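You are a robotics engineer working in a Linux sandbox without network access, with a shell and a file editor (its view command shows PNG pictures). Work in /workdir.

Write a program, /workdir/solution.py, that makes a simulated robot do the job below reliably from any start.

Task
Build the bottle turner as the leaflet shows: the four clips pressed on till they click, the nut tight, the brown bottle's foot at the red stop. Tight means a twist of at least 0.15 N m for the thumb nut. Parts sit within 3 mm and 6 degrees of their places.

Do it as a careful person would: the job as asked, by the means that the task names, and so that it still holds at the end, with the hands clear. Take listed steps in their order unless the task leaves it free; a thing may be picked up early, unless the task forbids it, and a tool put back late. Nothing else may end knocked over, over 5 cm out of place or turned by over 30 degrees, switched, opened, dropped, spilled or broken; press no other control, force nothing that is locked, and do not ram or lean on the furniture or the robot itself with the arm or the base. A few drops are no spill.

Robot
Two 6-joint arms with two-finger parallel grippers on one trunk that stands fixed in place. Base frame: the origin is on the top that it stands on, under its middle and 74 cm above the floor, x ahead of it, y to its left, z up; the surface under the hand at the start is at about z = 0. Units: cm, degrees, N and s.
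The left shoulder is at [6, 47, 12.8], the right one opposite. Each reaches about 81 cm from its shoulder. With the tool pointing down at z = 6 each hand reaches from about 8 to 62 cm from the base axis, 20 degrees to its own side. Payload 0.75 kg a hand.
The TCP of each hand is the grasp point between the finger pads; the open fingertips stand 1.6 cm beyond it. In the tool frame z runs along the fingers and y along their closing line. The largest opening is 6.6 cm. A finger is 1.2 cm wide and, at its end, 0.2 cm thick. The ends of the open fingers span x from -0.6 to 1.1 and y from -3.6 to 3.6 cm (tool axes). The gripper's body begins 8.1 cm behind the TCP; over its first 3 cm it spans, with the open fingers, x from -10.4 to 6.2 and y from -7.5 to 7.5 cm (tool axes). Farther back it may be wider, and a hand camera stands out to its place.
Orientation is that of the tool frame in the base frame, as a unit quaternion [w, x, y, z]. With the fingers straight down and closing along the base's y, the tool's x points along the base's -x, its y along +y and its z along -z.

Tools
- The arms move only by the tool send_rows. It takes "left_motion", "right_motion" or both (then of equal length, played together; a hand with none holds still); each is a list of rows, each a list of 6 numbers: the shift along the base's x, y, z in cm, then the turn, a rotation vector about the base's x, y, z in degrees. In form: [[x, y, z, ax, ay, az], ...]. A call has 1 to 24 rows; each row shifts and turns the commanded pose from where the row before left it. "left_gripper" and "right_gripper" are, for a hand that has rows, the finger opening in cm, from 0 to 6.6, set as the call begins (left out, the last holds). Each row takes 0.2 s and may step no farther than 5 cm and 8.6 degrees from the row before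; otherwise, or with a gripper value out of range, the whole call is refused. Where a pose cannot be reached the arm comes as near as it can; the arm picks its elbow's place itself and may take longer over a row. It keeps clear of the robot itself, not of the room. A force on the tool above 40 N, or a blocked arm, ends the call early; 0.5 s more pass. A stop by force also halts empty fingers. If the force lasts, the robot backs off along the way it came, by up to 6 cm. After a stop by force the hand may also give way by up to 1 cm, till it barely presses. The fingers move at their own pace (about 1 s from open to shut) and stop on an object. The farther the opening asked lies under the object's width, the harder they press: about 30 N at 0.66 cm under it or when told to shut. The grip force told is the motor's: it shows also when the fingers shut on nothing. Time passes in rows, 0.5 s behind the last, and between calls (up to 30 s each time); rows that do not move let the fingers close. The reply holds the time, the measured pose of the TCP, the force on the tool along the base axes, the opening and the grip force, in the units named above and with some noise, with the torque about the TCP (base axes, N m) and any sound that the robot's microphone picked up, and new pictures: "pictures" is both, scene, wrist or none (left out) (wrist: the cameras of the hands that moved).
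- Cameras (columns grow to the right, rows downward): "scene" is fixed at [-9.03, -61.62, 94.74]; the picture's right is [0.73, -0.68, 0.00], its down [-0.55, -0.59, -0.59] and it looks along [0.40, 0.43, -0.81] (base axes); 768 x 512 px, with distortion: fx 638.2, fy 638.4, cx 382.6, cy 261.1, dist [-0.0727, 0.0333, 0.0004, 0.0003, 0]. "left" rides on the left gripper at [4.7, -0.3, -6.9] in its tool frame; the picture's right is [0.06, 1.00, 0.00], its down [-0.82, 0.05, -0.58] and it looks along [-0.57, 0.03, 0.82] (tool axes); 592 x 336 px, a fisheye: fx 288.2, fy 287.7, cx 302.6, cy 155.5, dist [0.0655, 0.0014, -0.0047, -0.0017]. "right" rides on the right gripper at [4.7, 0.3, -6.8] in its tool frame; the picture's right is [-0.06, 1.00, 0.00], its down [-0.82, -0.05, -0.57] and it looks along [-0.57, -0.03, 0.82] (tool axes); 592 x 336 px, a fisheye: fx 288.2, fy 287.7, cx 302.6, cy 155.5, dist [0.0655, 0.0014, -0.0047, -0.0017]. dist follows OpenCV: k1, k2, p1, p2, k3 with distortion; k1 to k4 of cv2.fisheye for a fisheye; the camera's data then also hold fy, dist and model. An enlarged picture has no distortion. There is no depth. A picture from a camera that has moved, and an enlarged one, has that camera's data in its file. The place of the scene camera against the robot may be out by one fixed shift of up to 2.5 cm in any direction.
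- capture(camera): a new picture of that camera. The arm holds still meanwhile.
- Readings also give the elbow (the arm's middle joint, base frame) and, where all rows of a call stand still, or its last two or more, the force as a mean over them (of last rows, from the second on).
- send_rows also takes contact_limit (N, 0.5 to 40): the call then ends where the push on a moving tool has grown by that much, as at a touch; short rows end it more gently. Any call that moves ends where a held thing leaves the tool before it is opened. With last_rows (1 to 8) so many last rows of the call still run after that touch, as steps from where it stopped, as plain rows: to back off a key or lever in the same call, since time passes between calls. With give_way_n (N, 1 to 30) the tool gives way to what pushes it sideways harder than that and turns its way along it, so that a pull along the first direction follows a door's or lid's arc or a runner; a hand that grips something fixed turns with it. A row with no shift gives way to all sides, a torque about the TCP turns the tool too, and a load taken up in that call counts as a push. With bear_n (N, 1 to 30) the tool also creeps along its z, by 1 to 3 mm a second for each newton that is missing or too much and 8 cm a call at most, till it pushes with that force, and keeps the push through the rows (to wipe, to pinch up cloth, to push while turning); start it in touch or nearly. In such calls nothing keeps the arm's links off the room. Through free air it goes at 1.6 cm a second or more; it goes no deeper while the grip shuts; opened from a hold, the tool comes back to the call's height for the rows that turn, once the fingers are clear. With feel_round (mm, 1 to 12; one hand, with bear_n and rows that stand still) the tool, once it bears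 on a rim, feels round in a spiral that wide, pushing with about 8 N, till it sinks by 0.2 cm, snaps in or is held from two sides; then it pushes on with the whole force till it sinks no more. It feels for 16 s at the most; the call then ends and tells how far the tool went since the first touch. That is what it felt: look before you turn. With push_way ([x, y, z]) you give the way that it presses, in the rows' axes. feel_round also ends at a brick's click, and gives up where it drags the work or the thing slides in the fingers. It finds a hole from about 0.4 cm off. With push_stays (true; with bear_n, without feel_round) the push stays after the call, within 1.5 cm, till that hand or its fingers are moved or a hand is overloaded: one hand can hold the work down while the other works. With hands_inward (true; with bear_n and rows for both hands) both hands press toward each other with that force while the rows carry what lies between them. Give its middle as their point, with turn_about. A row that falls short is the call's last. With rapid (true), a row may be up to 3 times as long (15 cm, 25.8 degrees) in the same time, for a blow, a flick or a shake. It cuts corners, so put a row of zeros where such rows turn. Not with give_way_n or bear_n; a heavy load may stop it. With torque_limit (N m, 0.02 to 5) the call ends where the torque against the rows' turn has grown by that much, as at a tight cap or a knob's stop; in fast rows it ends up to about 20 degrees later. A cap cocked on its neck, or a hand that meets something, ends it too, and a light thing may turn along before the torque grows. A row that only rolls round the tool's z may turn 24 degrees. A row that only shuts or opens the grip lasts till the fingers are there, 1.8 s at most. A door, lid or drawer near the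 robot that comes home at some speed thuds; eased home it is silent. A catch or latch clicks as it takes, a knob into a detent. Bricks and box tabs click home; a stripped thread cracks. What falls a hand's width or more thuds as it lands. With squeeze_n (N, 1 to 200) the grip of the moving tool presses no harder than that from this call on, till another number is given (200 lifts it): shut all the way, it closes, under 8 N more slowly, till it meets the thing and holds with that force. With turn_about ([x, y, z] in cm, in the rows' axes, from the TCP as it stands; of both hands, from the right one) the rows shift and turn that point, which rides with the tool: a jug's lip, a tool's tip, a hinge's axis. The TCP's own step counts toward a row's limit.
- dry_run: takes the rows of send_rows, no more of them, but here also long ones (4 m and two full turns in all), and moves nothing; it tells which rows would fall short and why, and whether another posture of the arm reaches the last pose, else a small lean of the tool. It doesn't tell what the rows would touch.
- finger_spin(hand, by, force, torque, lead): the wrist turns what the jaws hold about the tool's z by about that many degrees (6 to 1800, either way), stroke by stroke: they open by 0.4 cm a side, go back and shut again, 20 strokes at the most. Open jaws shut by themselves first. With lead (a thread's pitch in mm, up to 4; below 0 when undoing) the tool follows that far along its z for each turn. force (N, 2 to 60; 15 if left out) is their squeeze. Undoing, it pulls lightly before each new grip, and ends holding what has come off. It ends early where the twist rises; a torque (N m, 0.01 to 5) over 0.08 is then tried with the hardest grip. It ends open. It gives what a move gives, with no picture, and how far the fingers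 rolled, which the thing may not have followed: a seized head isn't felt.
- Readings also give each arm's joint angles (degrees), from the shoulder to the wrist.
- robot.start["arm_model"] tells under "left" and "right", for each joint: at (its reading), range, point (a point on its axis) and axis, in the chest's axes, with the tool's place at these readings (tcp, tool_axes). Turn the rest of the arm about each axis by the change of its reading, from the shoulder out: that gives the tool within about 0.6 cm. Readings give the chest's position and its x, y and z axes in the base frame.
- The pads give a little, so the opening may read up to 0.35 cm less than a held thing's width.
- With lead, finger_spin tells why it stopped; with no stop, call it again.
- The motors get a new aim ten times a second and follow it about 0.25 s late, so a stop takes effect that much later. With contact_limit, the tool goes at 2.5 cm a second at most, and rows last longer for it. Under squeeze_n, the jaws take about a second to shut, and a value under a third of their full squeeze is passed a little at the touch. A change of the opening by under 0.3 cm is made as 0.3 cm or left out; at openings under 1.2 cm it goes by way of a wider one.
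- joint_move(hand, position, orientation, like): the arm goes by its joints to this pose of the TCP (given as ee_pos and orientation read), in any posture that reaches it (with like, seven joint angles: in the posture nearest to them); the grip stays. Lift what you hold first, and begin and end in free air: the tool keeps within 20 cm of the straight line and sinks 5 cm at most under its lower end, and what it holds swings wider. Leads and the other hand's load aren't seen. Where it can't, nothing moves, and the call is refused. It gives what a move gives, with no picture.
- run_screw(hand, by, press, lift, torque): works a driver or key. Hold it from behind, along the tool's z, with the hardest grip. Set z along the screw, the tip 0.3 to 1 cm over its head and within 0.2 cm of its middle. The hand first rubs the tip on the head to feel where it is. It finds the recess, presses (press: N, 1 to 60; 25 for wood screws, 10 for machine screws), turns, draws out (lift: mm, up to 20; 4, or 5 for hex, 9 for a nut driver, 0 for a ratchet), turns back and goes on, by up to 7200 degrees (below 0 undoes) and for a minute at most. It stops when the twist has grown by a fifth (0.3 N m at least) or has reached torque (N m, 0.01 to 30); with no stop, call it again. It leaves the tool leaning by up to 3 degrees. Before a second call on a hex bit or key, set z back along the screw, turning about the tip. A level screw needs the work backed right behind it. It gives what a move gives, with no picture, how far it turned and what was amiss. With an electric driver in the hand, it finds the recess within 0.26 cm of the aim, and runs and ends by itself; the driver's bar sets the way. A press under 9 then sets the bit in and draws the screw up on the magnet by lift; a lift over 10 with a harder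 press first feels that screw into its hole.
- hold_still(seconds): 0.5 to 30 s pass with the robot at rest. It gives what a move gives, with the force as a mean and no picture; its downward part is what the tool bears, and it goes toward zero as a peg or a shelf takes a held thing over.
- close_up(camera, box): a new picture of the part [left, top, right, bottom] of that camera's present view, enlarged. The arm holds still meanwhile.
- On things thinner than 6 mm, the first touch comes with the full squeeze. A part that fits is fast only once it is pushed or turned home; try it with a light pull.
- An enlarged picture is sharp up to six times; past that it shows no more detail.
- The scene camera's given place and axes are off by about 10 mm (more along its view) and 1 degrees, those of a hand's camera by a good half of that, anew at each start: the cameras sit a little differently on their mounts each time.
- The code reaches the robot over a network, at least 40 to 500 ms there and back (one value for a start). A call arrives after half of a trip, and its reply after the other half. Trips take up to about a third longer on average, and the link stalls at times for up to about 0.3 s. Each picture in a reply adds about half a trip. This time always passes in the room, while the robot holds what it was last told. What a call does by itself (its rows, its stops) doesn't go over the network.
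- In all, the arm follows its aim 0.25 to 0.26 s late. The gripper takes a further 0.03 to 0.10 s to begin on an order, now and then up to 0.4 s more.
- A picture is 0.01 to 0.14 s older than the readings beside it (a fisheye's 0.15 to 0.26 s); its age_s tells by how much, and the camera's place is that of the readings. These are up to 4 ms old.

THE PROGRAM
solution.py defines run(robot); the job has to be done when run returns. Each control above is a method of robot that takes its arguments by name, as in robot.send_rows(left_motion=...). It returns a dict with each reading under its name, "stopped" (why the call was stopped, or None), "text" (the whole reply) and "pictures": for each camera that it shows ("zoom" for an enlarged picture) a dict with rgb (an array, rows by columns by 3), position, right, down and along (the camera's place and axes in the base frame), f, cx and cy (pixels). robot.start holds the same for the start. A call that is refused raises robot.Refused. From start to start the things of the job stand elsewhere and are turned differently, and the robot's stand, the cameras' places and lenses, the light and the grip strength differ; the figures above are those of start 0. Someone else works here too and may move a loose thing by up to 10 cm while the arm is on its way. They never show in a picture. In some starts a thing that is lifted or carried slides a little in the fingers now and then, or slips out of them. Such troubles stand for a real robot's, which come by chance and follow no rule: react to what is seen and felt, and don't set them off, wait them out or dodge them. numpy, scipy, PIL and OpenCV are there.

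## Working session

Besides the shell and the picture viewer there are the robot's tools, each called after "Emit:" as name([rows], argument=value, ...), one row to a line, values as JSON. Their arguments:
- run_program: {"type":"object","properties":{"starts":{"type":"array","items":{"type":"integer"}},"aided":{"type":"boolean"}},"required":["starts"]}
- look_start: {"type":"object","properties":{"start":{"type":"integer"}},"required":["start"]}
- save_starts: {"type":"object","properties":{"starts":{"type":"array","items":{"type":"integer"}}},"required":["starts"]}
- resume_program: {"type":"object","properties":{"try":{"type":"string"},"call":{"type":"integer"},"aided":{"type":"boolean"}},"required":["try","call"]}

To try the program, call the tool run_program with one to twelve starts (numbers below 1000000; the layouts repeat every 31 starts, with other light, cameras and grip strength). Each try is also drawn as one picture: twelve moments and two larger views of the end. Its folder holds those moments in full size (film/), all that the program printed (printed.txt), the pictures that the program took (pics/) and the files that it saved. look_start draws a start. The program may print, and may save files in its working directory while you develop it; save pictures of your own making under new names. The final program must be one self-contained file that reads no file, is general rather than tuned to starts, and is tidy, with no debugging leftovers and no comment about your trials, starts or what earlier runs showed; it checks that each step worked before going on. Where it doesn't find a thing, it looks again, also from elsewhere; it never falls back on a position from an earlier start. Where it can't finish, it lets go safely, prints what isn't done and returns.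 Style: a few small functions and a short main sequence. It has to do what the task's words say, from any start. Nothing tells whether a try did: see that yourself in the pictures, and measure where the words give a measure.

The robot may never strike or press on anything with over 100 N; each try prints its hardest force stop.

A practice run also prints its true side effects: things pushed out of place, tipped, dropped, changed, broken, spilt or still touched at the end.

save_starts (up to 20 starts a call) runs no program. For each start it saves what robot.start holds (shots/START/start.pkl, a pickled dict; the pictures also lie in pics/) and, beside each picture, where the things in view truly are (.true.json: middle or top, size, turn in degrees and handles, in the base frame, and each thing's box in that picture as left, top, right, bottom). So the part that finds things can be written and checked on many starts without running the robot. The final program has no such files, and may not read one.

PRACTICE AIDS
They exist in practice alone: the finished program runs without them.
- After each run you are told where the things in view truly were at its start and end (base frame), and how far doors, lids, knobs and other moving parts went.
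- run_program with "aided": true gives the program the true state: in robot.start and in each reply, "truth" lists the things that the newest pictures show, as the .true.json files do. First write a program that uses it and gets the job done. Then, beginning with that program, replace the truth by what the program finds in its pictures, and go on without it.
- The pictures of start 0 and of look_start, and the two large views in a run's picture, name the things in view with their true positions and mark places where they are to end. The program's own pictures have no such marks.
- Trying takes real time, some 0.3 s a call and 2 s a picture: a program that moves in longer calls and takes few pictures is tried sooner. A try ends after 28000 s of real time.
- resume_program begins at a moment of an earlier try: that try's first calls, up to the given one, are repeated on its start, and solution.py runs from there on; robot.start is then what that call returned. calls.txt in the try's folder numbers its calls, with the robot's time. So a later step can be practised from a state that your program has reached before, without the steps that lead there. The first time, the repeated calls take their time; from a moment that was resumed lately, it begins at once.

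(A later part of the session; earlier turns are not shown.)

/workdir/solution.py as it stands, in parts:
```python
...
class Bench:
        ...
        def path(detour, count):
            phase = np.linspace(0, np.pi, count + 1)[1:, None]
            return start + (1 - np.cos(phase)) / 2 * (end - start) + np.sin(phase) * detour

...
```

View /workdir/runs/077_start432/pics/914_zoom.png

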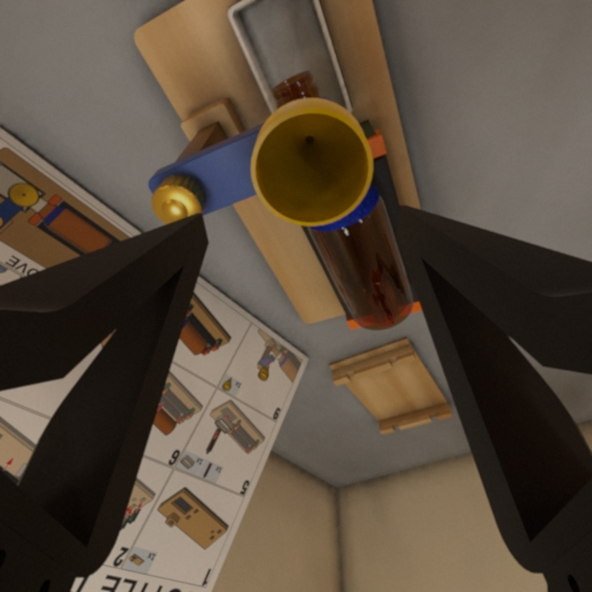

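```bash
cd /workdir; sed -n 1316,1404p solution.py; sed -n 1506,1512p solution.py; python3 - <<'E'
import glob,os,cv2,numpy as np
fs=sorted(glob.glob('/workdir/runs/077_start439/pics/*_zoom.png'),key=lambda f:int(os.path.basename(f).split('_')[0]))[-20:]
ims=[]
for f in fs:
    im=cv2.resize(cv2.imread(f),(296,296)); cv2.putText(im,os.path.basename(f)[:4],(4,16),0,.5,(255,255,255),1); ims.append(im)
cv2.imwrite('/workdir/tmp/m439.png',np.vstack([np.hstack(ims[i:i+5]) for i in range(0,20,5)]))
E
```

```text
def seated(kind, miss, grace=(0, 0, 0)):
    """Whether a thing that is off its seat by this pose sits well; grace adds to its leeway."""
    miss, (aside, up, tilt) = gap(np.eye(4), miss), np.add(kind.leeway, grace)
    angles = miss[3:5 if kind.symmetry < 90 else 6]
    return abs(miss[:2]).max() < aside and -0.7 < miss[2] < up and np.linalg.norm(angles) < tilt


def check_reach(hand, pose):
    if hand.strain(hand.solve(pose)) == np.inf:
        raise Setback(f"the {hand.load.kind.name} can't be brought to its place as it is held")


def lower(bench, hand, host, seat, goal, shift):
    """Lower the load to the mouth of its seat, looking on the way, and on into it, shifted thus; gives the seat's pose."""
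    kind = hand.load.kind
    for up in (1.9, 1.1, 0.45):
        if up < 1.9:
            goal = locate(bench, hand, host, seat, goal)
        hover = over(moved(goal, shift), kind, kind.depth + up) @ inv(hand.hold)
        check_reach(hand, hover)
        hand.glide(hover)
    hand.settle(hover, 0.13, hand.hold[:3, 3], 0.3)
    for step in kind.entry:
        hand.glide(moved(goal, shift) @ step @ inv(hand.hold), free=False)
    sink(hand, moved(goal, shift), min(kind.push, 8), kind.floor)
    if 0.2 < height(hand, goal) < kind.depth - 0.4:
        sink(hand, goal, kind.push, kind.floor)
    return locate(bench, hand, host, seat, goal)


def insert(bench, hand, host, seat):
    """Bring the load into its seat by eye; after a miss, lift it, allow for how it drifted and try a little to one side."""
    kind = hand.load.kind
    goal, effort = turned_goal(bench, hand, host.pose @ seat)
    if effort == np.inf:
        put_aside(bench, hand)
        raise Setback(f"the {kind.name} needs another grip")
    seat = inv(host.pose) @ goal @ about_z(STROKE * (kind is NUT))
    goal, drift = approach(bench, hand, host, seat), np.zeros(3)
    hold = hand.hold
    for aside in ASIDES:
        aside = as_faced(hand.pose, aside)
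        goal = lower(bench, hand, host, seat, goal, aside - drift)
        if seated(kind, inv(goal) @ hand.load.pose) or "snap" in hand.heard:
            return goal
        miss = (hand.load.pose - over(goal, kind, height(hand, goal)))[:3, 3] - aside
        drift = np.clip(drift + 0.5 * miss, -0.3, 0.3)
        hand.glide(moved(hand.pose, (0, 0, kind.depth + 2.8 - height(hand, goal))), free=False)
        if np.linalg.norm(gap(hold, hand.hold)[3:]) > 25:
            break
    put_aside(bench, hand)
    raise Setback(f"the {kind.name} didn't go in")


def inspect(bench, hand, thing, host, seat):
    """Check by eye, from two places if need be, that the thing sits in its seat; if not, it counts as loose again."""
    for again in (False, True):
        if again:
            bench.swing(hand, overlook(hand, thing.pose[:3, 3], thing.pose[2, 3] + thing.kind.shape.high[2] + 8))
        picture = hand.look(thing.pose)
        goal = locate(bench, hand, host, seat, host.pose @ seat, picture)
        found, askew = (fit(picture, thing.kind.shape, goal, spread(goal, goal, *doubts), bench.covers(picture, thing))
                        for doubts in [((0.2, 0.15, 0.2), (4, 1, 2)), ((0.6, 0.6, 0.3), 12)])
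        if askew.score > found.score + 0.08:
            found = askew
        if found.score > FAINT and seated(thing.kind, inv(goal) @ found.pose, (0.15, 0, 4)):
            return
    thing.lose()
    if found.score > FAINT:
        thing.pose = found.pose
    raise Setback(f"the {thing.kind.name} didn't stay in its place")


def mount(bench, kind, host, seat, finish=None):
    """Fit a thing of this kind into the seat on its host."""
    hand = next((hand for hand in bench.hands if hand.load), None) or fetch(bench, kind, host.pose @ seat)
    thing, hand.heard = hand.load, ""
    goal = insert(bench, hand, host, seat)
    if finish:
        finish(hand, goal, host)
    thing.seat = thing.stance = inv(bench.base.pose) @ host.pose @ seat
    thing.pose = bench.base.pose @ thing.seat
    let_go(hand)
    thing.snapped = "snap" in hand.heard
    if not thing.snapped:
        inspect(bench, hand, thing, host, seat)
    return thing


def square_up(hand, goal, arm):
    """With the hopper in its hole, swing the arm square to the base; leave the hopper against the way the post leans."""
    hole = frame((0, -7.5, 0))
    aside = (inv(arm.stance @ hole) @ arm.seat @ hole)[0, 3]
    hand.glide(moved(goal, arm.pose[:3, :2] @ [aside + 0.08, 0.25]) @ inv(hand.hold), free=False)
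```

View /workdir/tmp/m439.png

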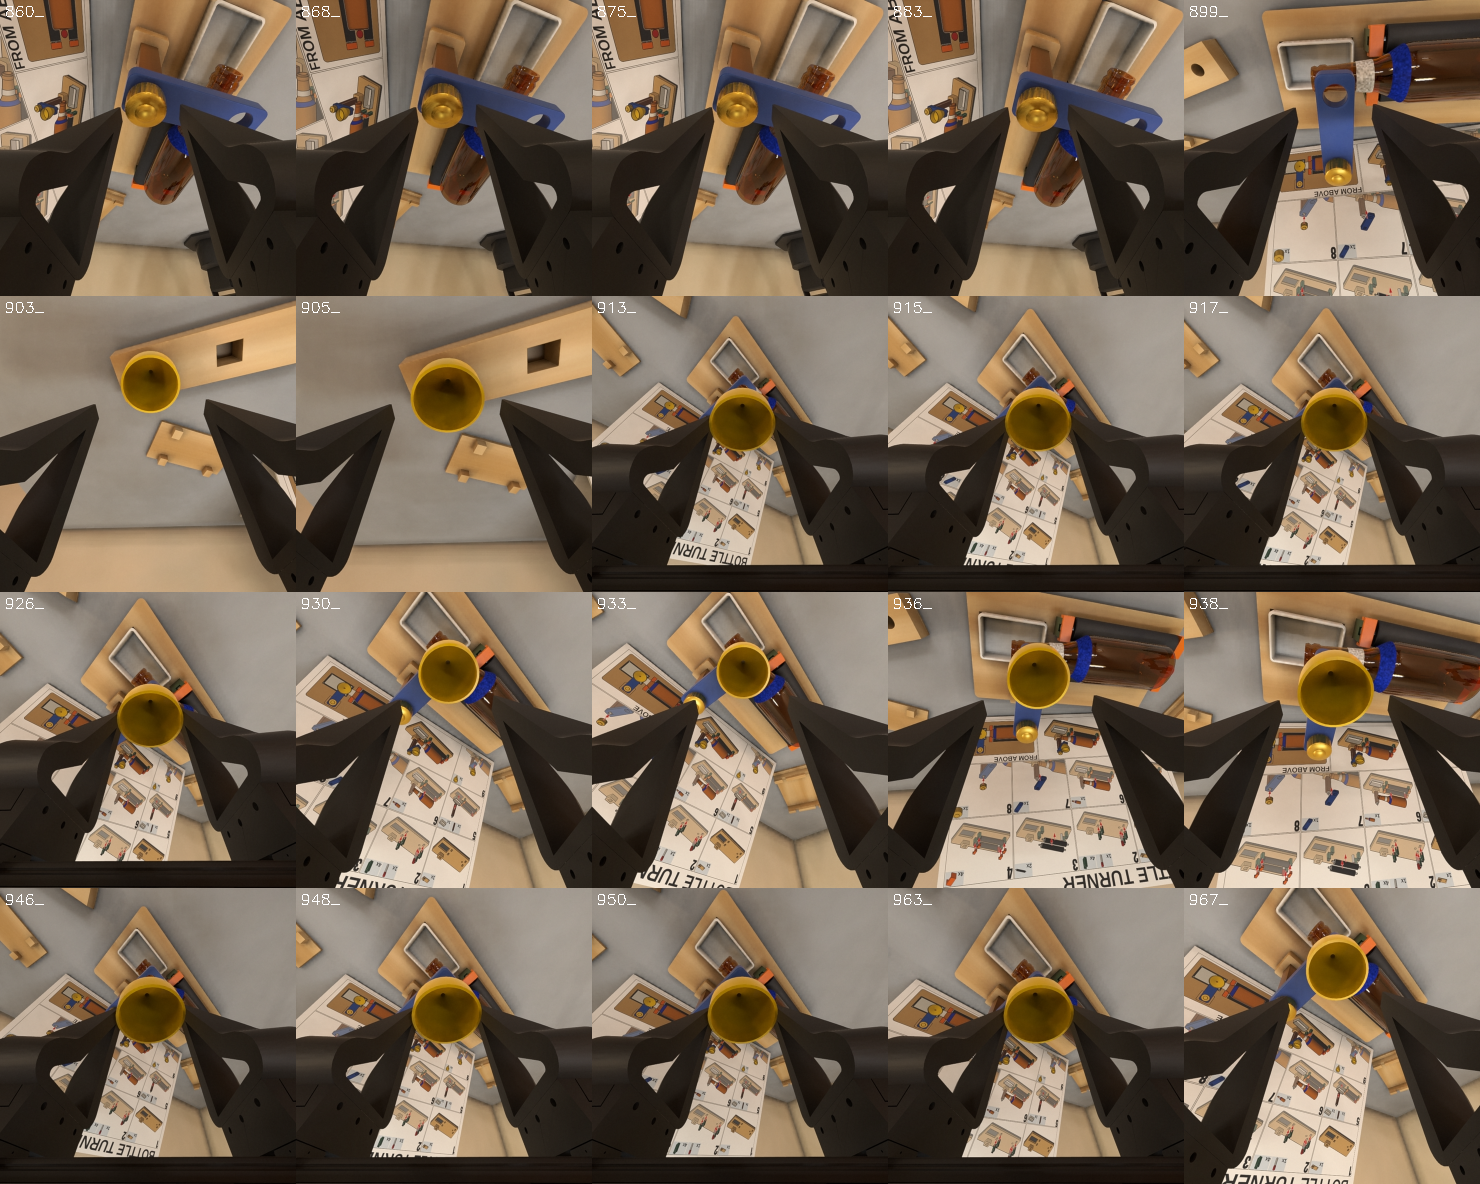

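```bash
cd /workdir && cmp solution.py tmp/solution_077.py && echo same
```

```text
same
```

Emit:
run_program(starts=[442,443,444,445,446,447,448,449,450,451,452,453])

```text
start 442: the program ran to its end; ended at 1574 s after 891 calls; force stops 0; side effects: none; picture: runs/078_start442/film.png
truly, at the start (base frame, cm): turner base middle [32.2, 4.6, 2.3], turned -73.0 degrees; bearing block middle [19.2, 46.0, 2.5], turned -118.0 degrees; bearing block middle [32.0, 37.9, 2.5], turned -74.0 degrees; bearing block middle [30.1, 32.0, 2.5], turned -100.0 degrees; bearing block middle [33.2, 28.6, 2.5], turned -96.0 degrees; roller middle [39.7, 34.9, 2.3], turned -95.0 degrees; roller middle [46.1, 34.4, 2.3], turned -95.0 degrees; small brown bottle middle [51.2, -32.4, 3.7], turned -84.0 degrees; stop peg middle [34.9, -23.8, 4.7], turned 80.0 degrees; hopper post middle [33.7, -30.4, 7.2], turned -100.0 degrees; hopper arm middle [22.5, -26.4, 0.6], turned 168.0 degrees; sand hopper middle [32.4, -38.1, 3.7], turned 80.0 degrees; catch pan middle [13.6, -10.2, 1.5], turned -101.0 degrees; bearing clip middle [31.4, 47.9, 0.7], turned -55.0 degrees; bearing clip middle [23.3, 38.6, 0.7], turned -67.0 degrees; bearing clip middle [21.9, 30.7, 0.7], turned -85.0 degrees
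truly, at the end (base frame, cm): turner base middle [32.2, 4.6, 2.3], turned -73.0 degrees; bearing block middle [23.9, 16.1, 3.7], turned -73.0 degrees; bearing block middle [33.8, 1.5, 3.7], turned -73.0 degrees; bearing block middle [28.7, 0.0, 3.7], turned -73.0 degrees; bearing block middle [29.0, 17.6, 3.7], turned -73.0 degrees; roller middle [31.5, 9.5, 5.4], turned -73.0 degrees; roller middle [26.3, 7.9, 5.4], turned -73.0 degrees; small brown bottle middle [30.3, 4.0, 8.7], turned -73.0 degrees; stop peg middle [27.1, 14.6, 5.4], turned 148.0 degrees; hopper post middle [39.6, -1.4, 7.9], turned -73.0 degrees; hopper arm middle [35.8, -2.5, 13.3], turned -74.0 degrees; sand hopper middle [32.3, -3.5, 14.5], turned 140.0 degrees; catch pan middle [33.2, -5.6, 2.7], turned -73.0 degrees; bearing clip middle [28.7, 0.0, 6.0], turned -73.0 degrees; bearing clip middle [33.9, 1.6, 6.0], turned -74.0 degrees; bearing clip middle [29.0, 17.6, 6.0], turned -73.0 degrees
Setback: the hopper arm slipped out of the fingers.

start 443: the program ran to its end; ended at 1756 s after 967 calls; force stops 0; side effects: none; picture: runs/078_start443/film.png
truly, at the start (base frame, cm): turner base middle [30.8, 7.3, 2.3], turned -78.0 degrees; bearing block middle [29.6, 46.5, 2.5], turned -75.0 degrees; bearing block middle [35.4, 33.1, 2.5], turned -119.0 degrees; bearing block middle [27.8, 30.5, 2.5], turned -86.0 degrees; bearing block middle [33.8, 27.5, 2.5], turned -95.0 degrees; roller middle [45.5, 37.4, 2.3], turned -66.0 degrees; roller middle [51.3, 40.0, 2.3], turned -66.0 degrees; small brown bottle middle [50.9, -33.6, 3.7], turned -75.0 degrees; stop peg middle [36.8, -19.0, 4.7], turned 88.0 degrees; hopper post middle [36.6, -25.7,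 7.2], turned -92.0 degrees; hopper arm middle [28.2, -38.3, 0.6], turned -154.0 degrees; sand hopper middle [36.3, -33.5, 3.7], turned 88.0 degrees; catch pan middle [18.9, -24.2, 1.5], turned -92.0 degrees; bearing clip middle [17.6, 32.1, 0.7], turned -91.0 degrees; bearing clip middle [14.4, 37.6, 0.7], turned -72.0 degrees; bearing clip middle [28.4, 37.7, 0.7], turned -110.0 degrees
truly, at the end (base frame, cm): turner base middle [30.9, 7.3, 2.3], turned -78.0 degrees; bearing block middle [23.5, 19.4, 3.7], turned -78.0 degrees; bearing block middle [28.6, 20.5, 3.7], turned -77.0 degrees; bearing block middle [32.3, 4.1, 3.8], turned -78.0 degrees; bearing block middle [27.0, 3.0, 3.7], turned -78.0 degrees; roller middle [30.5, 12.3, 5.4], turned -77.0 degrees; roller middle [25.2, 11.2, 5.4], turned -78.0 degrees; small brown bottle middle [28.9, 7.0, 8.6], turned -77.0 degrees; stop peg middle [26.5, 17.6, 5.4], turned -169.0 degrees; hopper post middle [37.8, 0.8, 7.9], turned -78.0 degrees; hopper arm middle [33.9, 0.0, 13.3], turned -79.0 degrees; sand hopper middle [30.4, -0.7, 14.5], turned 130.0 degrees; catch pan middle [31.0, -2.9, 2.7], turned -78.0 degrees; bearing clip middle [27.0, 3.0, 6.0], turned -78.0 degrees; bearing clip middle [32.4, 4.1, 6.1], turned -77.0 degrees; bearing clip middle [28.6, 20.6, 6.0], turned -77.0 degrees
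Setback: the catch pan isn't where it was.

start 444: the program ran to its end; ended at 1534 s after 831 calls; force stops 0; side effects: none; picture: runs/078_start444/film.png
truly, at the start (base frame, cm): turner base middle [31.4, 7.9, 2.3], turned -97.0 degrees; bearing block middle [31.6, 45.2, 2.5], turned -65.0 degrees; bearing block middle [31.3, 38.5, 2.5], turned -109.0 degrees; bearing block middle [29.8, 31.1, 2.5], turned -97.0 degrees; bearing block middle [32.8, 27.7, 2.5], turned -85.0 degrees; roller middle [40.2, 37.8, 2.3], turned -85.0 degrees; roller middle [46.6, 38.4, 2.3], turned -85.0 degrees; small brown bottle middle [44.3, -31.9, 3.7], turned -103.0 degrees; stop peg middle [33.3, -23.0, 4.7], turned 94.0 degrees; hopper post middle [33.8, -29.7, 7.2], turned -86.0 degrees; hopper arm middle [25.3, -28.4, 0.6], turned -165.0 degrees; sand hopper middle [34.3, -37.5, 3.7], turned 94.0 degrees; catch pan middle [15.4, -12.3, 1.5], turned -67.0 degrees; bearing clip middle [18.2, 38.2, 0.7], turned -115.0 degrees; bearing clip middle [18.5, 28.4, 0.7], turned -89.0 degrees; bearing clip middle [23.4, 35.2, 0.7], turned -105.0 degrees
truly, at the end (base frame, cm): turner base middle [31.4, 7.9, 2.3], turned -97.0 degrees; bearing block middle [26.2, 5.1, 3.8], turned -97.0 degrees; bearing block middle [33.7, 21.1, 3.7], turned -97.0 degrees; bearing block middle [28.5, 21.8, 3.7], turned -98.0 degrees; bearing block middle [31.6, 4.5, 3.8], turned -97.0 degrees; roller middle [32.8, 12.9, 5.4], turned -97.0 degrees; roller middle [27.3, 13.6, 5.4], turned -98.0 degrees; small brown bottle middle [29.4, 8.3, 8.6], turned -97.0 degrees; stop peg middle [30.7, 19.1, 5.4], turned 162.0 degrees; hopper post middle [35.7, -0.5, 7.9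], turned -97.0 degrees; hopper arm middle [31.8, 0.0, 13.3], turned -98.0 degrees; sand hopper middle [28.3, 0.5, 14.5], turned 137.0 degrees; catch pan middle [28.1, -1.7, 2.7], turned -97.0 degrees; bearing clip middle [31.8, 4.4, 6.1], turned 83.0 degrees; bearing clip middle [33.7, 21.1, 6.0], turned -98.0 degrees; bearing clip middle [26.1, 5.2, 6.1], turned -97.0 degrees
Setback: the clip isn't where it was.

start 445: the program ran to its end; ended at 1475 s after 846 calls; force stops 0; side effects: none; picture: runs/078_start445/film.png
truly, at the start (base frame, cm): turner base middle [32.4, -8.8, 2.3], turned -86.0 degrees; bearing block middle [18.4, 37.7, 2.5], turned -64.0 degrees; bearing block middle [29.6, 26.9, 2.5], turned -97.0 degrees; bearing block middle [30.9, 23.4, 2.5], turned -117.0 degrees; bearing block middle [41.7, 11.6, 2.5], turned -104.0 degrees; roller middle [49.7, 27.2, 2.3], turned -94.0 degrees; roller middle [56.1, 26.8, 2.3], turned -94.0 degrees; small brown bottle middle [55.2, -43.2, 3.7], turned -62.0 degrees; stop peg middle [36.7, -37.4, 4.7], turned 89.0 degrees; hopper post middle [36.6, -44.1, 7.2], turned -91.0 degrees; hopper arm middle [27.2, -33.1, 0.6], turned 171.0 degrees; sand hopper middle [36.4, -51.9, 3.7], turned 89.0 degrees; catch pan middle [18.5, -26.7, 1.5], turned -84.0 degrees; bearing clip middle [29.9, 36.3, 0.7], turned -110.0 degrees; bearing clip middle [15.3, 29.1, 0.7], turned -74.0 degrees; bearing clip middle [17.8, 25.4, 0.7], turned -105.0 degrees
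truly, at the end (base frame, cm): turner base middle [32.4, -8.8, 2.3], turned -86.0 degrees; bearing block middle [26.8, 4.3, 3.7], turned -86.0 degrees; bearing block middle [28.0, -12.5, 3.7], turned -86.0 degrees; bearing block middle [32.0, 4.6, 3.7], turned -85.0 degrees; bearing block middle [33.3, -12.1, 3.8], turned -86.0 degrees; roller middle [32.8, -3.8, 5.4], turned -85.0 degrees; roller middle [27.3, -4.2, 5.4], turned 94.0 degrees; small brown bottle middle [30.5, -8.9, 8.7], turned -85.0 degrees; stop peg middle [29.6, 2.1, 5.4], turned 168.0 degrees; hopper post middle [38.4, -16.2, 7.9], turned -86.0 degrees; hopper arm middle [34.5, -16.4, 13.3], turned -86.0 degrees; sand hopper middle [30.8, -16.6, 14.5], turned 141.0 degrees; catch pan middle [31.2, -18.8, 2.7], turned -86.0 degrees; bearing clip middle [32.0, 4.6, 6.0], turned 96.0 degrees; bearing clip middle [33.5, -12.1, 6.1], turned -85.0 degrees; bearing clip middle [28.0, -12.5, 6.0], turned -86.0 degrees
Setback: the clip isn't where it was.
Setback: the clip can't be brought to its place as it is held.
Setback: the clip needs another grip.

start 446: the program ran to its end; ended at 1388 s after 838 calls; force stops 0; side effects: none; picture: runs/078_start446/film.png
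truly, at the start (base frame, cm): turner base middle [32.5, 5.6, 2.3], turned -84.0 degrees; bearing block middle [18.1, 34.1, 2.5], turned -77.0 degrees; bearing block middle [18.2, 27.2, 2.5], turned -125.0 degrees; bearing block middle [35.6, 38.2, 2.5], turned -76.0 degrees; bearing block middle [43.9, 25.1, 2.5], turned -78.0 degrees; roller middle [43.8, 39.2, 2.3], turned -88.0 degrees; roller middle [50.2, 39.4, 2.3], turned -88.0 degrees; small brown bottle middle [54.3, -32.3, 3.7], turned -73.0 degrees; stop peg middle [36.4, -22.3, 4.7], turned 79.0 degrees; hopper post middle [35.1, -28.9, 7.2], turned -101.0 degrees; hopper arm middle [26.2, -29.0, 0.6], turned 179.0 degrees; sand hopper middle [33.7, -36.6, 3.7], turned 79.0 degrees; catch pan middle [15.0, -20.4, 1.5], turned -98.0 degrees; bearing clip middle [35.7, 44.9, 0.7], turned -84.0 degrees; bearing clip middle [33.5, 26.3, 0.7], turned -86.0 degrees; bearing clip middle [23.0, 33.0, 0.7], turned -86.0 degrees
truly, at the end (base frame, cm): turner base middle [32.5, 5.6, 2.3], turned -84.0 degrees; bearing block middle [26.4, 18.4, 3.7], turned -84.0 degrees; bearing block middle [31.7, 19.0, 3.7], turned -83.0 degrees; bearing block middle [28.3, 1.7, 3.7], turned -84.0 degrees; bearing block middle [33.6, 2.3, 3.8], turned -84.0 degrees; roller middle [32.7, 10.8, 5.4], turned -83.0 degrees; roller middle [27.3, 10.2, 5.4], turned -84.0 degrees; small brown bottle middle [30.6, 5.5, 8.7], turned -83.0 degrees; stop peg middle [29.3, 16.3, 5.4], turned 176.0 degrees; hopper post middle [38.7, -1.6, 7.9], turned -84.0 degrees; hopper arm middle [34.8, -2.0, 13.3], turned -84.0 degrees; sand hopper middle [31.2, -2.3, 14.5], turned 113.0 degrees; catch pan middle [31.6, -4.5, 2.7], turned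 -84.0 degrees; bearing clip middle [33.7, 2.3, 6.1], turned -83.0 degrees; bearing clip middle [31.7, 19.0, 6.0], turned -83.0 degrees; bearing clip middle [28.2, 1.7, 6.0], turned -83.0 degrees
Setback: the clip isn't where it was.

start 447: the program ran to its end; ended at 1415 s after 833 calls; force stops 0; side effects: none; picture: runs/078_start447/film.png
truly, at the start (base frame, cm): turner base middle [32.4, 6.8, 2.3], turned -109.0 degrees; bearing block middle [38.1, 34.1, 2.5], turned -79.0 degrees; bearing block middle [19.3, 42.2, 2.5], turned -120.0 degrees; bearing block middle [35.8, 26.8, 2.5], turned -91.0 degrees; bearing block middle [36.0, 30.2, 2.5], turned -80.0 degrees; roller middle [44.9, 37.2, 2.3], turned -90.0 degrees; roller middle [51.3, 37.3, 2.3], turned -90.0 degrees; small brown bottle middle [56.2, -32.0, 3.7], turned -112.0 degrees; stop peg middle [36.5, -22.4, 4.7], turned 84.0 degrees; hopper post middle [35.8, -29.1, 7.2], turned -96.0 degrees; hopper arm middle [13.2, -25.0, 0.6], turned 168.0 degrees; sand hopper middle [34.9, -36.8, 3.7], turned 84.0 degrees; catch pan middle [25.9, -22.1, 1.5], turned -70.0 degrees; bearing clip middle [27.5, 50.7, 0.7], turned -128.0 degrees; bearing clip middle [24.6, 43.2, 0.7], turned -63.0 degrees; bearing clip middle [30.1, 35.4, 0.7], turned -68.0 degrees
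truly, at the end (base frame, cm): turner base middle [32.4, 6.8, 2.3], turned -109.0 degrees; bearing block middle [32.0, 3.4, 3.7], turned -109.0 degrees; bearing block middle [32.4, 21.0, 3.7], turned -109.0 degrees; bearing block middle [27.0, 5.1, 3.7], turned -109.0 degrees; bearing block middle [37.4, 19.3, 3.7], turned -109.0 degrees; roller middle [34.8, 11.5, 5.4], turned -109.0 degrees; roller middle [29.6, 13.1, 5.4], turned 71.0 degrees; small brown bottle middle [30.6, 7.4, 8.7], turned -109.0 degrees; stop peg middle [34.1, 17.9, 5.4], turned 149.0 degrees; hopper post middle [35.1, -2.3, 7.9], turned -109.0 degrees; hopper arm middle [31.3, -1.0, 13.3], turned -110.0 degrees; sand hopper middle [27.9, 0.2, 14.5], turned 137.0 degrees; catch pan middle [27.3, -1.9, 2.7], turned -109.0 degrees; bearing clip middle [37.4, 19.3, 6.0], turned -109.0 degrees; bearing clip middle [32.0, 3.4, 6.0], turned -109.0 degrees; bearing clip middle [27.0, 5.1, 6.0], turned -109.0 degrees

start 448: the program ran to its end; ended at 1535 s after 910 calls; force stops 0; side effects: none; picture: runs/078_start448/film.png
truly, at the start (base frame, cm): turner base middle [34.2, 4.1, 2.3], turned -115.0 degrees; bearing block middle [18.6, 44.1, 2.5], turned -96.0 degrees; bearing block middle [22.3, 36.6, 2.5], turned -90.0 degrees; bearing block middle [30.3, 36.4, 2.5], turned -59.0 degrees; bearing block middle [31.6, 30.6, 2.5], turned -86.0 degrees; roller middle [39.5, 37.8, 2.3], turned -77.0 degrees; roller middle [45.8, 39.3, 2.3], turned -77.0 degrees; small brown bottle middle [54.2, -32.6, 3.7], turned -92.0 degrees; stop peg middle [35.8, -26.8, 4.7], turned 92.0 degrees; hopper post middle [36.0, -33.5, 7.2], turned -88.0 degrees; hopper arm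 middle [24.2, -27.5, 0.6], turned 150.0 degrees; sand hopper middle [36.2, -41.3, 3.7], turned 92.0 degrees; catch pan middle [14.9, -13.4, 1.5], turned -77.0 degrees; bearing clip middle [24.6, 49.4, 0.7], turned -84.0 degrees; bearing clip middle [25.6, 43.6, 0.7], turned -82.0 degrees; bearing clip middle [33.9, 24.7, 0.7], turned -92.0 degrees
truly, at the end (base frame, cm): turner base middle [34.2, 4.1, 2.3], turned -115.0 degrees; bearing block middle [35.6, 18.1, 3.7], turned -115.0 degrees; bearing block middle [28.5, 2.9, 3.7], turned -115.0 degrees; bearing block middle [40.4, 16.0, 3.7], turned -115.0 degrees; bearing block middle [33.4, 0.7, 3.7], turned -115.0 degrees; roller middle [36.9, 8.2, 5.4], turned -115.0 degrees; roller middle [32.0, 10.4, 5.4], turned -115.0 degrees; small brown bottle middle [32.4, 4.8, 8.7], turned -114.0 degrees; stop peg middle [37.0, 14.9, 5.4], turned -179.0 degrees; hopper post middle [35.8, -5.3, 7.9], turned -115.0 degrees; hopper arm middle [32.2, -3.6, 13.3], turned -115.0 degrees; sand hopper middle [28.9, -2.1, 14.5], turned 160.0 degrees; catch pan middle [28.1, -4.1, 2.7], turned -115.0 degrees; bearing clip middle [33.4, 0.7, 6.0], turned -115.0 degrees; bearing clip middle [28.5, 2.9, 6.0], turned -116.0 degrees; bearing clip middle [40.4, 16.0, 6.0], turned -115.0 degrees
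Setback: the catch pan isn't where it was.
Setback: the thumb nut slipped out of the fingers.

start 449: the program ran to its end; ended at 1452 s after 836 calls; force stops 0; side effects: none; picture: runs/078_start449/film.png
truly, at the start (base frame, cm): turner base middle [36.4, -6.7, 2.3], turned -82.0 degrees; bearing block middle [28.4, 40.0, 2.5], turned -93.0 degrees; bearing block middle [18.3, 17.8, 2.5], turned -101.0 degrees; bearing block middle [28.5, 28.1, 2.5], turned -97.0 degrees; bearing block middle [19.9, 6.8, 2.5], turned -64.0 degrees; roller middle [37.0, 27.5, 2.3], turned -95.0 degrees; roller middle [43.4, 26.9, 2.3], turned -95.0 degrees; small brown bottle middle [45.3, -41.4, 3.7], turned -91.0 degrees; stop peg middle [35.5, -28.6, 4.7], turned 82.0 degrees; hopper post middle [34.5, -35.2, 7.2], turned -98.0 degrees; hopper arm middle [25.0, -46.5, 0.6], turned 156.0 degrees; sand hopper middle [33.4, -42.9, 3.7], turned 82.0 degrees; catch pan middle [17.9, -31.8, 1.5], turned -81.0 degrees; bearing clip middle [14.4, 35.4, 0.7], turned -124.0 degrees; bearing clip middle [27.8, 35.1, 0.7], turned -67.0 degrees; bearing clip middle [19.3, 22.6, 0.7], turned -77.0 degrees
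truly, at the end (base frame, cm): turner base middle [36.4, -6.7, 2.3], turned -82.0 degrees; bearing block middle [30.0, 5.9, 3.7], turned -82.0 degrees; bearing block middle [32.3, -10.7, 3.7], turned -82.0 degrees; bearing block middle [35.2, 6.7, 3.7], turned -82.0 degrees; bearing block middle [37.5, -9.9, 3.7], turned -82.0 degrees; roller middle [36.4, -1.5, 5.4], turned -82.0 degrees; roller middle [31.1, -2.3, 5.4], turned -82.0 degrees; small brown bottle middle [34.4, -6.9, 8.7], turned -82.0 degrees; stop peg middle [32.9, 3.9, 5.4], turned 160.0 degrees; hopper post middle [42.8, -13.7, 7.9], turned -82.0 degrees; hopper arm middle [38.9, -14.2, 13.3], turned -83.0 degrees; sand hopper middle [35.3, -14.7, 14.5], turned 118.0 degrees; catch pan middle [35.8, -16.8, 2.7], turned -82.0 degrees; bearing clip middle [37.6, -9.9, 6.0], turned -82.0 degrees; bearing clip middle [30.0, 5.9, 6.0], turned -82.0 degrees; bearing clip middle [32.3, -10.7, 6.0], turned 98.0 degrees
Setback: the clip isn't where it was.

start 450: the program ran to its end; ended at 1402 s after 850 calls; force stops 0; side effects: none; picture: runs/078_start450/film.png
truly, at the start (base frame, cm): turner base middle [34.2, 1.4, 2.3], turned -88.0 degrees; bearing block middle [35.9, 47.9, 2.5], turned -121.0 degrees; bearing block middle [18.9, 31.1, 2.5], turned -72.0 degrees; bearing block middle [39.9, 20.2, 2.5], turned -84.0 degrees; bearing block middle [23.6, 22.5, 2.5], turned -122.0 degrees; roller middle [44.2, 39.6, 2.3], turned -86.0 degrees; roller middle [50.6, 40.1, 2.3], turned -86.0 degrees; small brown bottle middle [47.0, -30.8, 3.7], turned -99.0 degrees; stop peg middle [34.3, -25.1, 4.7], turned 82.0 degrees; hopper post middle [33.4, -31.8, 7.2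], turned -98.0 degrees; hopper arm middle [23.0, -35.5, 0.6], turned 165.0 degrees; sand hopper middle [32.3, -39.5, 3.7], turned 82.0 degrees; catch pan middle [20.1, -18.9, 1.5], turned -106.0 degrees; bearing clip middle [36.1, 35.1, 0.7], turned -86.0 degrees; bearing clip middle [32.9, 28.3, 0.7], turned -69.0 degrees; bearing clip middle [26.2, 34.0, 0.7], turned -119.0 degrees
truly, at the end (base frame, cm): turner base middle [34.2, 1.4, 2.3], turned -88.0 degrees; bearing block middle [34.4, 14.7, 3.7], turned -88.0 degrees; bearing block middle [29.6, -2.2, 3.7], turned -88.0 degrees; bearing block middle [35.0, -2.0, 3.8], turned -88.0 degrees; bearing block middle [29.2, 14.6, 3.7], turned -88.0 degrees; roller middle [34.8, 6.3, 5.4], turned -88.0 degrees; roller middle [29.4, 6.2, 5.4], turned -88.0 degrees; small brown bottle middle [32.2, 1.4, 8.7], turned -88.0 degrees; stop peg middle [31.9, 12.3, 5.4], turned 153.0 degrees; hopper post middle [39.8, -6.3, 7.9], turned -88.0 degrees; hopper arm middle [35.9, -6.4, 13.3], turned -89.0 degrees; sand hopper middle [32.2, -6.5, 14.5], turned 112.0 degrees; catch pan middle [32.5, -8.6, 2.7], turned -88.0 degrees; bearing clip middle [29.6, -2.2, 6.0], turned -88.0 degrees; bearing clip middle [29.2, 14.6, 6.0], turned -89.0 degrees; bearing clip middle [35.1, -2.0, 6.1], turned -87.0 degrees

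start 451: the program ran to its end; ended at 1343 s after 810 calls; force stops 0; side effects: none; picture: runs/078_start451/film.png
truly, at the start (base frame, cm): turner base middle [33.5, 7.7, 2.3], turned -91.0 degrees; bearing block middle [32.1, 50.0, 2.5], turned -121.0 degrees; bearing block middle [32.8, 42.5, 2.5], turned -119.0 degrees; bearing block middle [30.3, 33.4, 2.5], turned -75.0 degrees; bearing block middle [28.4, 28.5, 2.5], turned -60.0 degrees; roller middle [42.2, 39.3, 2.3], turned -83.0 degrees; roller middle [48.5, 40.1, 2.3], turned -83.0 degrees; small brown bottle middle [48.2, -34.1, 3.7], turned -70.0 degrees; stop peg middle [35.6, -23.3, 4.7], turned 79.0 degrees; hopper post middle [34.3, -29.8, 7.2], turned -101.0 degrees; hopper arm middle [18.3, -32.1, 0.6], turned -175.0 degrees; sand hopper middle [32.9, -37.5, 3.7], turned 79.0 degrees; catch pan middle [13.9, -9.8, 1.5], turned -113.0 degrees; bearing clip middle [31.1, 36.9, 0.7], turned -97.0 degrees; bearing clip middle [19.0, 39.1, 0.7], turned -120.0 degrees; bearing clip middle [18.5, 27.1, 0.7], turned -89.0 degrees
truly, at the end (base frame, cm): turner base middle [33.5, 7.7, 2.3], turned -91.0 degrees; bearing block middle [29.0, 21.1, 3.7], turned -91.0 degrees; bearing block middle [34.2, 21.1, 3.7], turned -90.0 degrees; bearing block middle [28.8, 4.3, 3.7], turned -91.0 degrees; bearing block middle [34.2, 4.3, 3.8], turned -90.0 degrees; roller middle [34.3, 12.7, 5.4], turned -90.0 degrees; roller middle [28.8, 12.6, 5.4], turned -91.0 degrees; small brown bottle middle [31.5, 7.6, 8.6], turned -90.0 degrees; stop peg middle [31.6, 18.7, 5.4], turned 150.0 degrees; hopper post middle [38.8, -0.1, 7.9], turned -91.0 degrees; hopper arm middle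 [34.9, -0.1, 13.3], turned -91.0 degrees; sand hopper middle [31.3, 0.0, 14.5], turned 128.0 degrees; catch pan middle [31.4, -2.3, 2.7], turned -91.0 degrees; bearing clip middle [28.7, 4.3, 6.0], turned -91.0 degrees; bearing clip middle [34.3, 4.3, 6.1], turned 90.0 degrees; bearing clip middle [29.0, 21.1, 6.0], turned -90.0 degrees

start 452: the program ran to its end; ended at 1532 s after 855 calls; force stops 0; side effects: none; picture: runs/078_start452/film.png
truly, at the start (base frame, cm): turner base middle [29.5, 6.2, 2.3], turned -70.0 degrees; bearing block middle [29.7, 49.6, 2.5], turned -115.0 degrees; bearing block middle [28.3, 41.7, 2.5], turned -77.0 degrees; bearing block middle [29.1, 32.7, 2.5], turned -77.0 degrees; bearing block middle [30.7, 26.3, 2.5], turned -81.0 degrees; roller middle [42.8, 35.9, 2.3], turned -58.0 degrees; roller middle [48.2, 39.3, 2.3], turned -58.0 degrees; small brown bottle middle [44.5, -33.0, 3.7], turned -90.0 degrees; stop peg middle [36.2, -22.5, 4.7], turned 83.0 degrees; hopper post middle [35.4, -29.2, 7.2], turned -97.0 degrees; hopper arm middle [27.4, -39.4, 0.6], turned -171.0 degrees; sand hopper middle [34.4, -36.9, 3.7], turned 83.0 degrees; catch pan middle [18.5, -19.6, 1.5], turned -84.0 degrees; bearing clip middle [19.0, 34.9, 0.7], turned -94.0 degrees; bearing clip middle [10.9, 26.4, 0.7], turned -95.0 degrees; bearing clip middle [30.5, 35.8, 0.7], turned -89.0 degrees
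truly, at the end (base frame, cm): turner base middle [29.5, 6.2, 2.3], turned -70.0 degrees; bearing block middle [25.6, 19.0, 3.8], turned 110.0 degrees; bearing block middle [20.5, 17.2, 3.7], turned -70.0 degrees; bearing block middle [26.2, 1.4, 3.8], turned -70.0 degrees; bearing block middle [31.3, 3.2, 3.8], turned -70.0 degrees; roller middle [28.6, 11.0, 5.4], turned -70.0 degrees; roller middle [23.3, 9.3, 5.4], turned -71.0 degrees; small brown bottle middle [27.6, 5.5, 8.6], turned -70.0 degrees; stop peg middle [23.8, 15.8, 5.4], turned 150.0 degrees; hopper post middle [37.2, 0.7, 7.9], turned -70.0 degrees; hopper arm middle [33.5, -0.7, 13.3], turned -70.0 degrees; sand hopper middle [30.1, -1.9, 14.5], turned 132.0 degrees; catch pan middle [30.9, -3.9, 2.7], turned -70.0 degrees; bearing clip middle [31.4, 3.3, 6.1], turned 111.0 degrees; bearing clip middle [26.1, 1.3, 6.1], turned -71.0 degrees; bearing clip middle [25.7, 19.1, 6.1], turned -70.0 degrees
Setback: the clip isn't where it was.

start 453: the program ran to its end; ended at 1363 s after 811 calls; force stops 0; side effects: none; picture: runs/078_start453/film.png
truly, at the start (base frame, cm): turner base middle [30.7, 3.2, 2.3], turned -85.0 degrees; bearing block middle [35.7, 40.0, 2.5], turned -118.0 degrees; bearing block middle [38.3, 30.3, 2.5], turned -125.0 degrees; bearing block middle [19.1, 34.8, 2.5], turned -83.0 degrees; bearing block middle [31.7, 29.6, 2.5], turned -78.0 degrees; roller middle [46.3, 38.7, 2.3], turned -103.0 degrees; roller middle [52.5, 37.3, 2.3], turned -103.0 degrees; small brown bottle middle [47.3, -36.6, 3.7], turned -94.0 degrees; stop peg middle [37.0, -21.5, 4.7], turned 90.0 degrees; hopper post middle [36.9, -28.2, 7.2], turned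 -90.0 degrees; hopper arm middle [26.1, -37.1, 0.6], turned 170.0 degrees; sand hopper middle [36.9, -36.0, 3.7], turned 90.0 degrees; catch pan middle [29.3, -21.7, 1.5], turned -98.0 degrees; bearing clip middle [28.7, 44.2, 0.7], turned -68.0 degrees; bearing clip middle [17.5, 28.1, 0.7], turned -81.0 degrees; bearing clip middle [14.3, 32.7, 0.7], turned -70.0 degrees
truly, at the end (base frame, cm): turner base middle [30.7, 3.2, 2.3], turned -85.0 degrees; bearing block middle [26.4, -0.6, 3.8], turned 95.0 degrees; bearing block middle [30.1, 16.7, 3.7], turned -84.0 degrees; bearing block middle [24.9, 16.1, 3.7], turned -85.0 degrees; bearing block middle [31.8, -0.1, 3.8], turned -84.0 degrees; roller middle [31.1, 8.3, 5.4], turned 96.0 degrees; roller middle [25.5, 7.8, 5.4], turned 95.0 degrees; small brown bottle middle [28.8, 3.1, 8.6], turned -84.0 degrees; stop peg middle [27.7, 14.0, 5.4], turned -180.0 degrees; hopper post middle [36.9, -4.0, 7.9], turned -85.0 degrees; hopper arm middle [33.0, -4.4, 13.3], turned -85.0 degrees; sand hopper middle [29.3, -4.7, 14.5], turned 121.0 degrees; catch pan middle [29.6, -6.8, 2.7], turned -85.0 degrees; bearing clip middle [26.2, -0.6, 6.1], turned -84.0 degrees; bearing clip middle [24.9, 16.1, 6.0], turned -85.0 degrees; bearing clip middle [31.9, 0.0, 6.1], turned 96.0 degrees
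```

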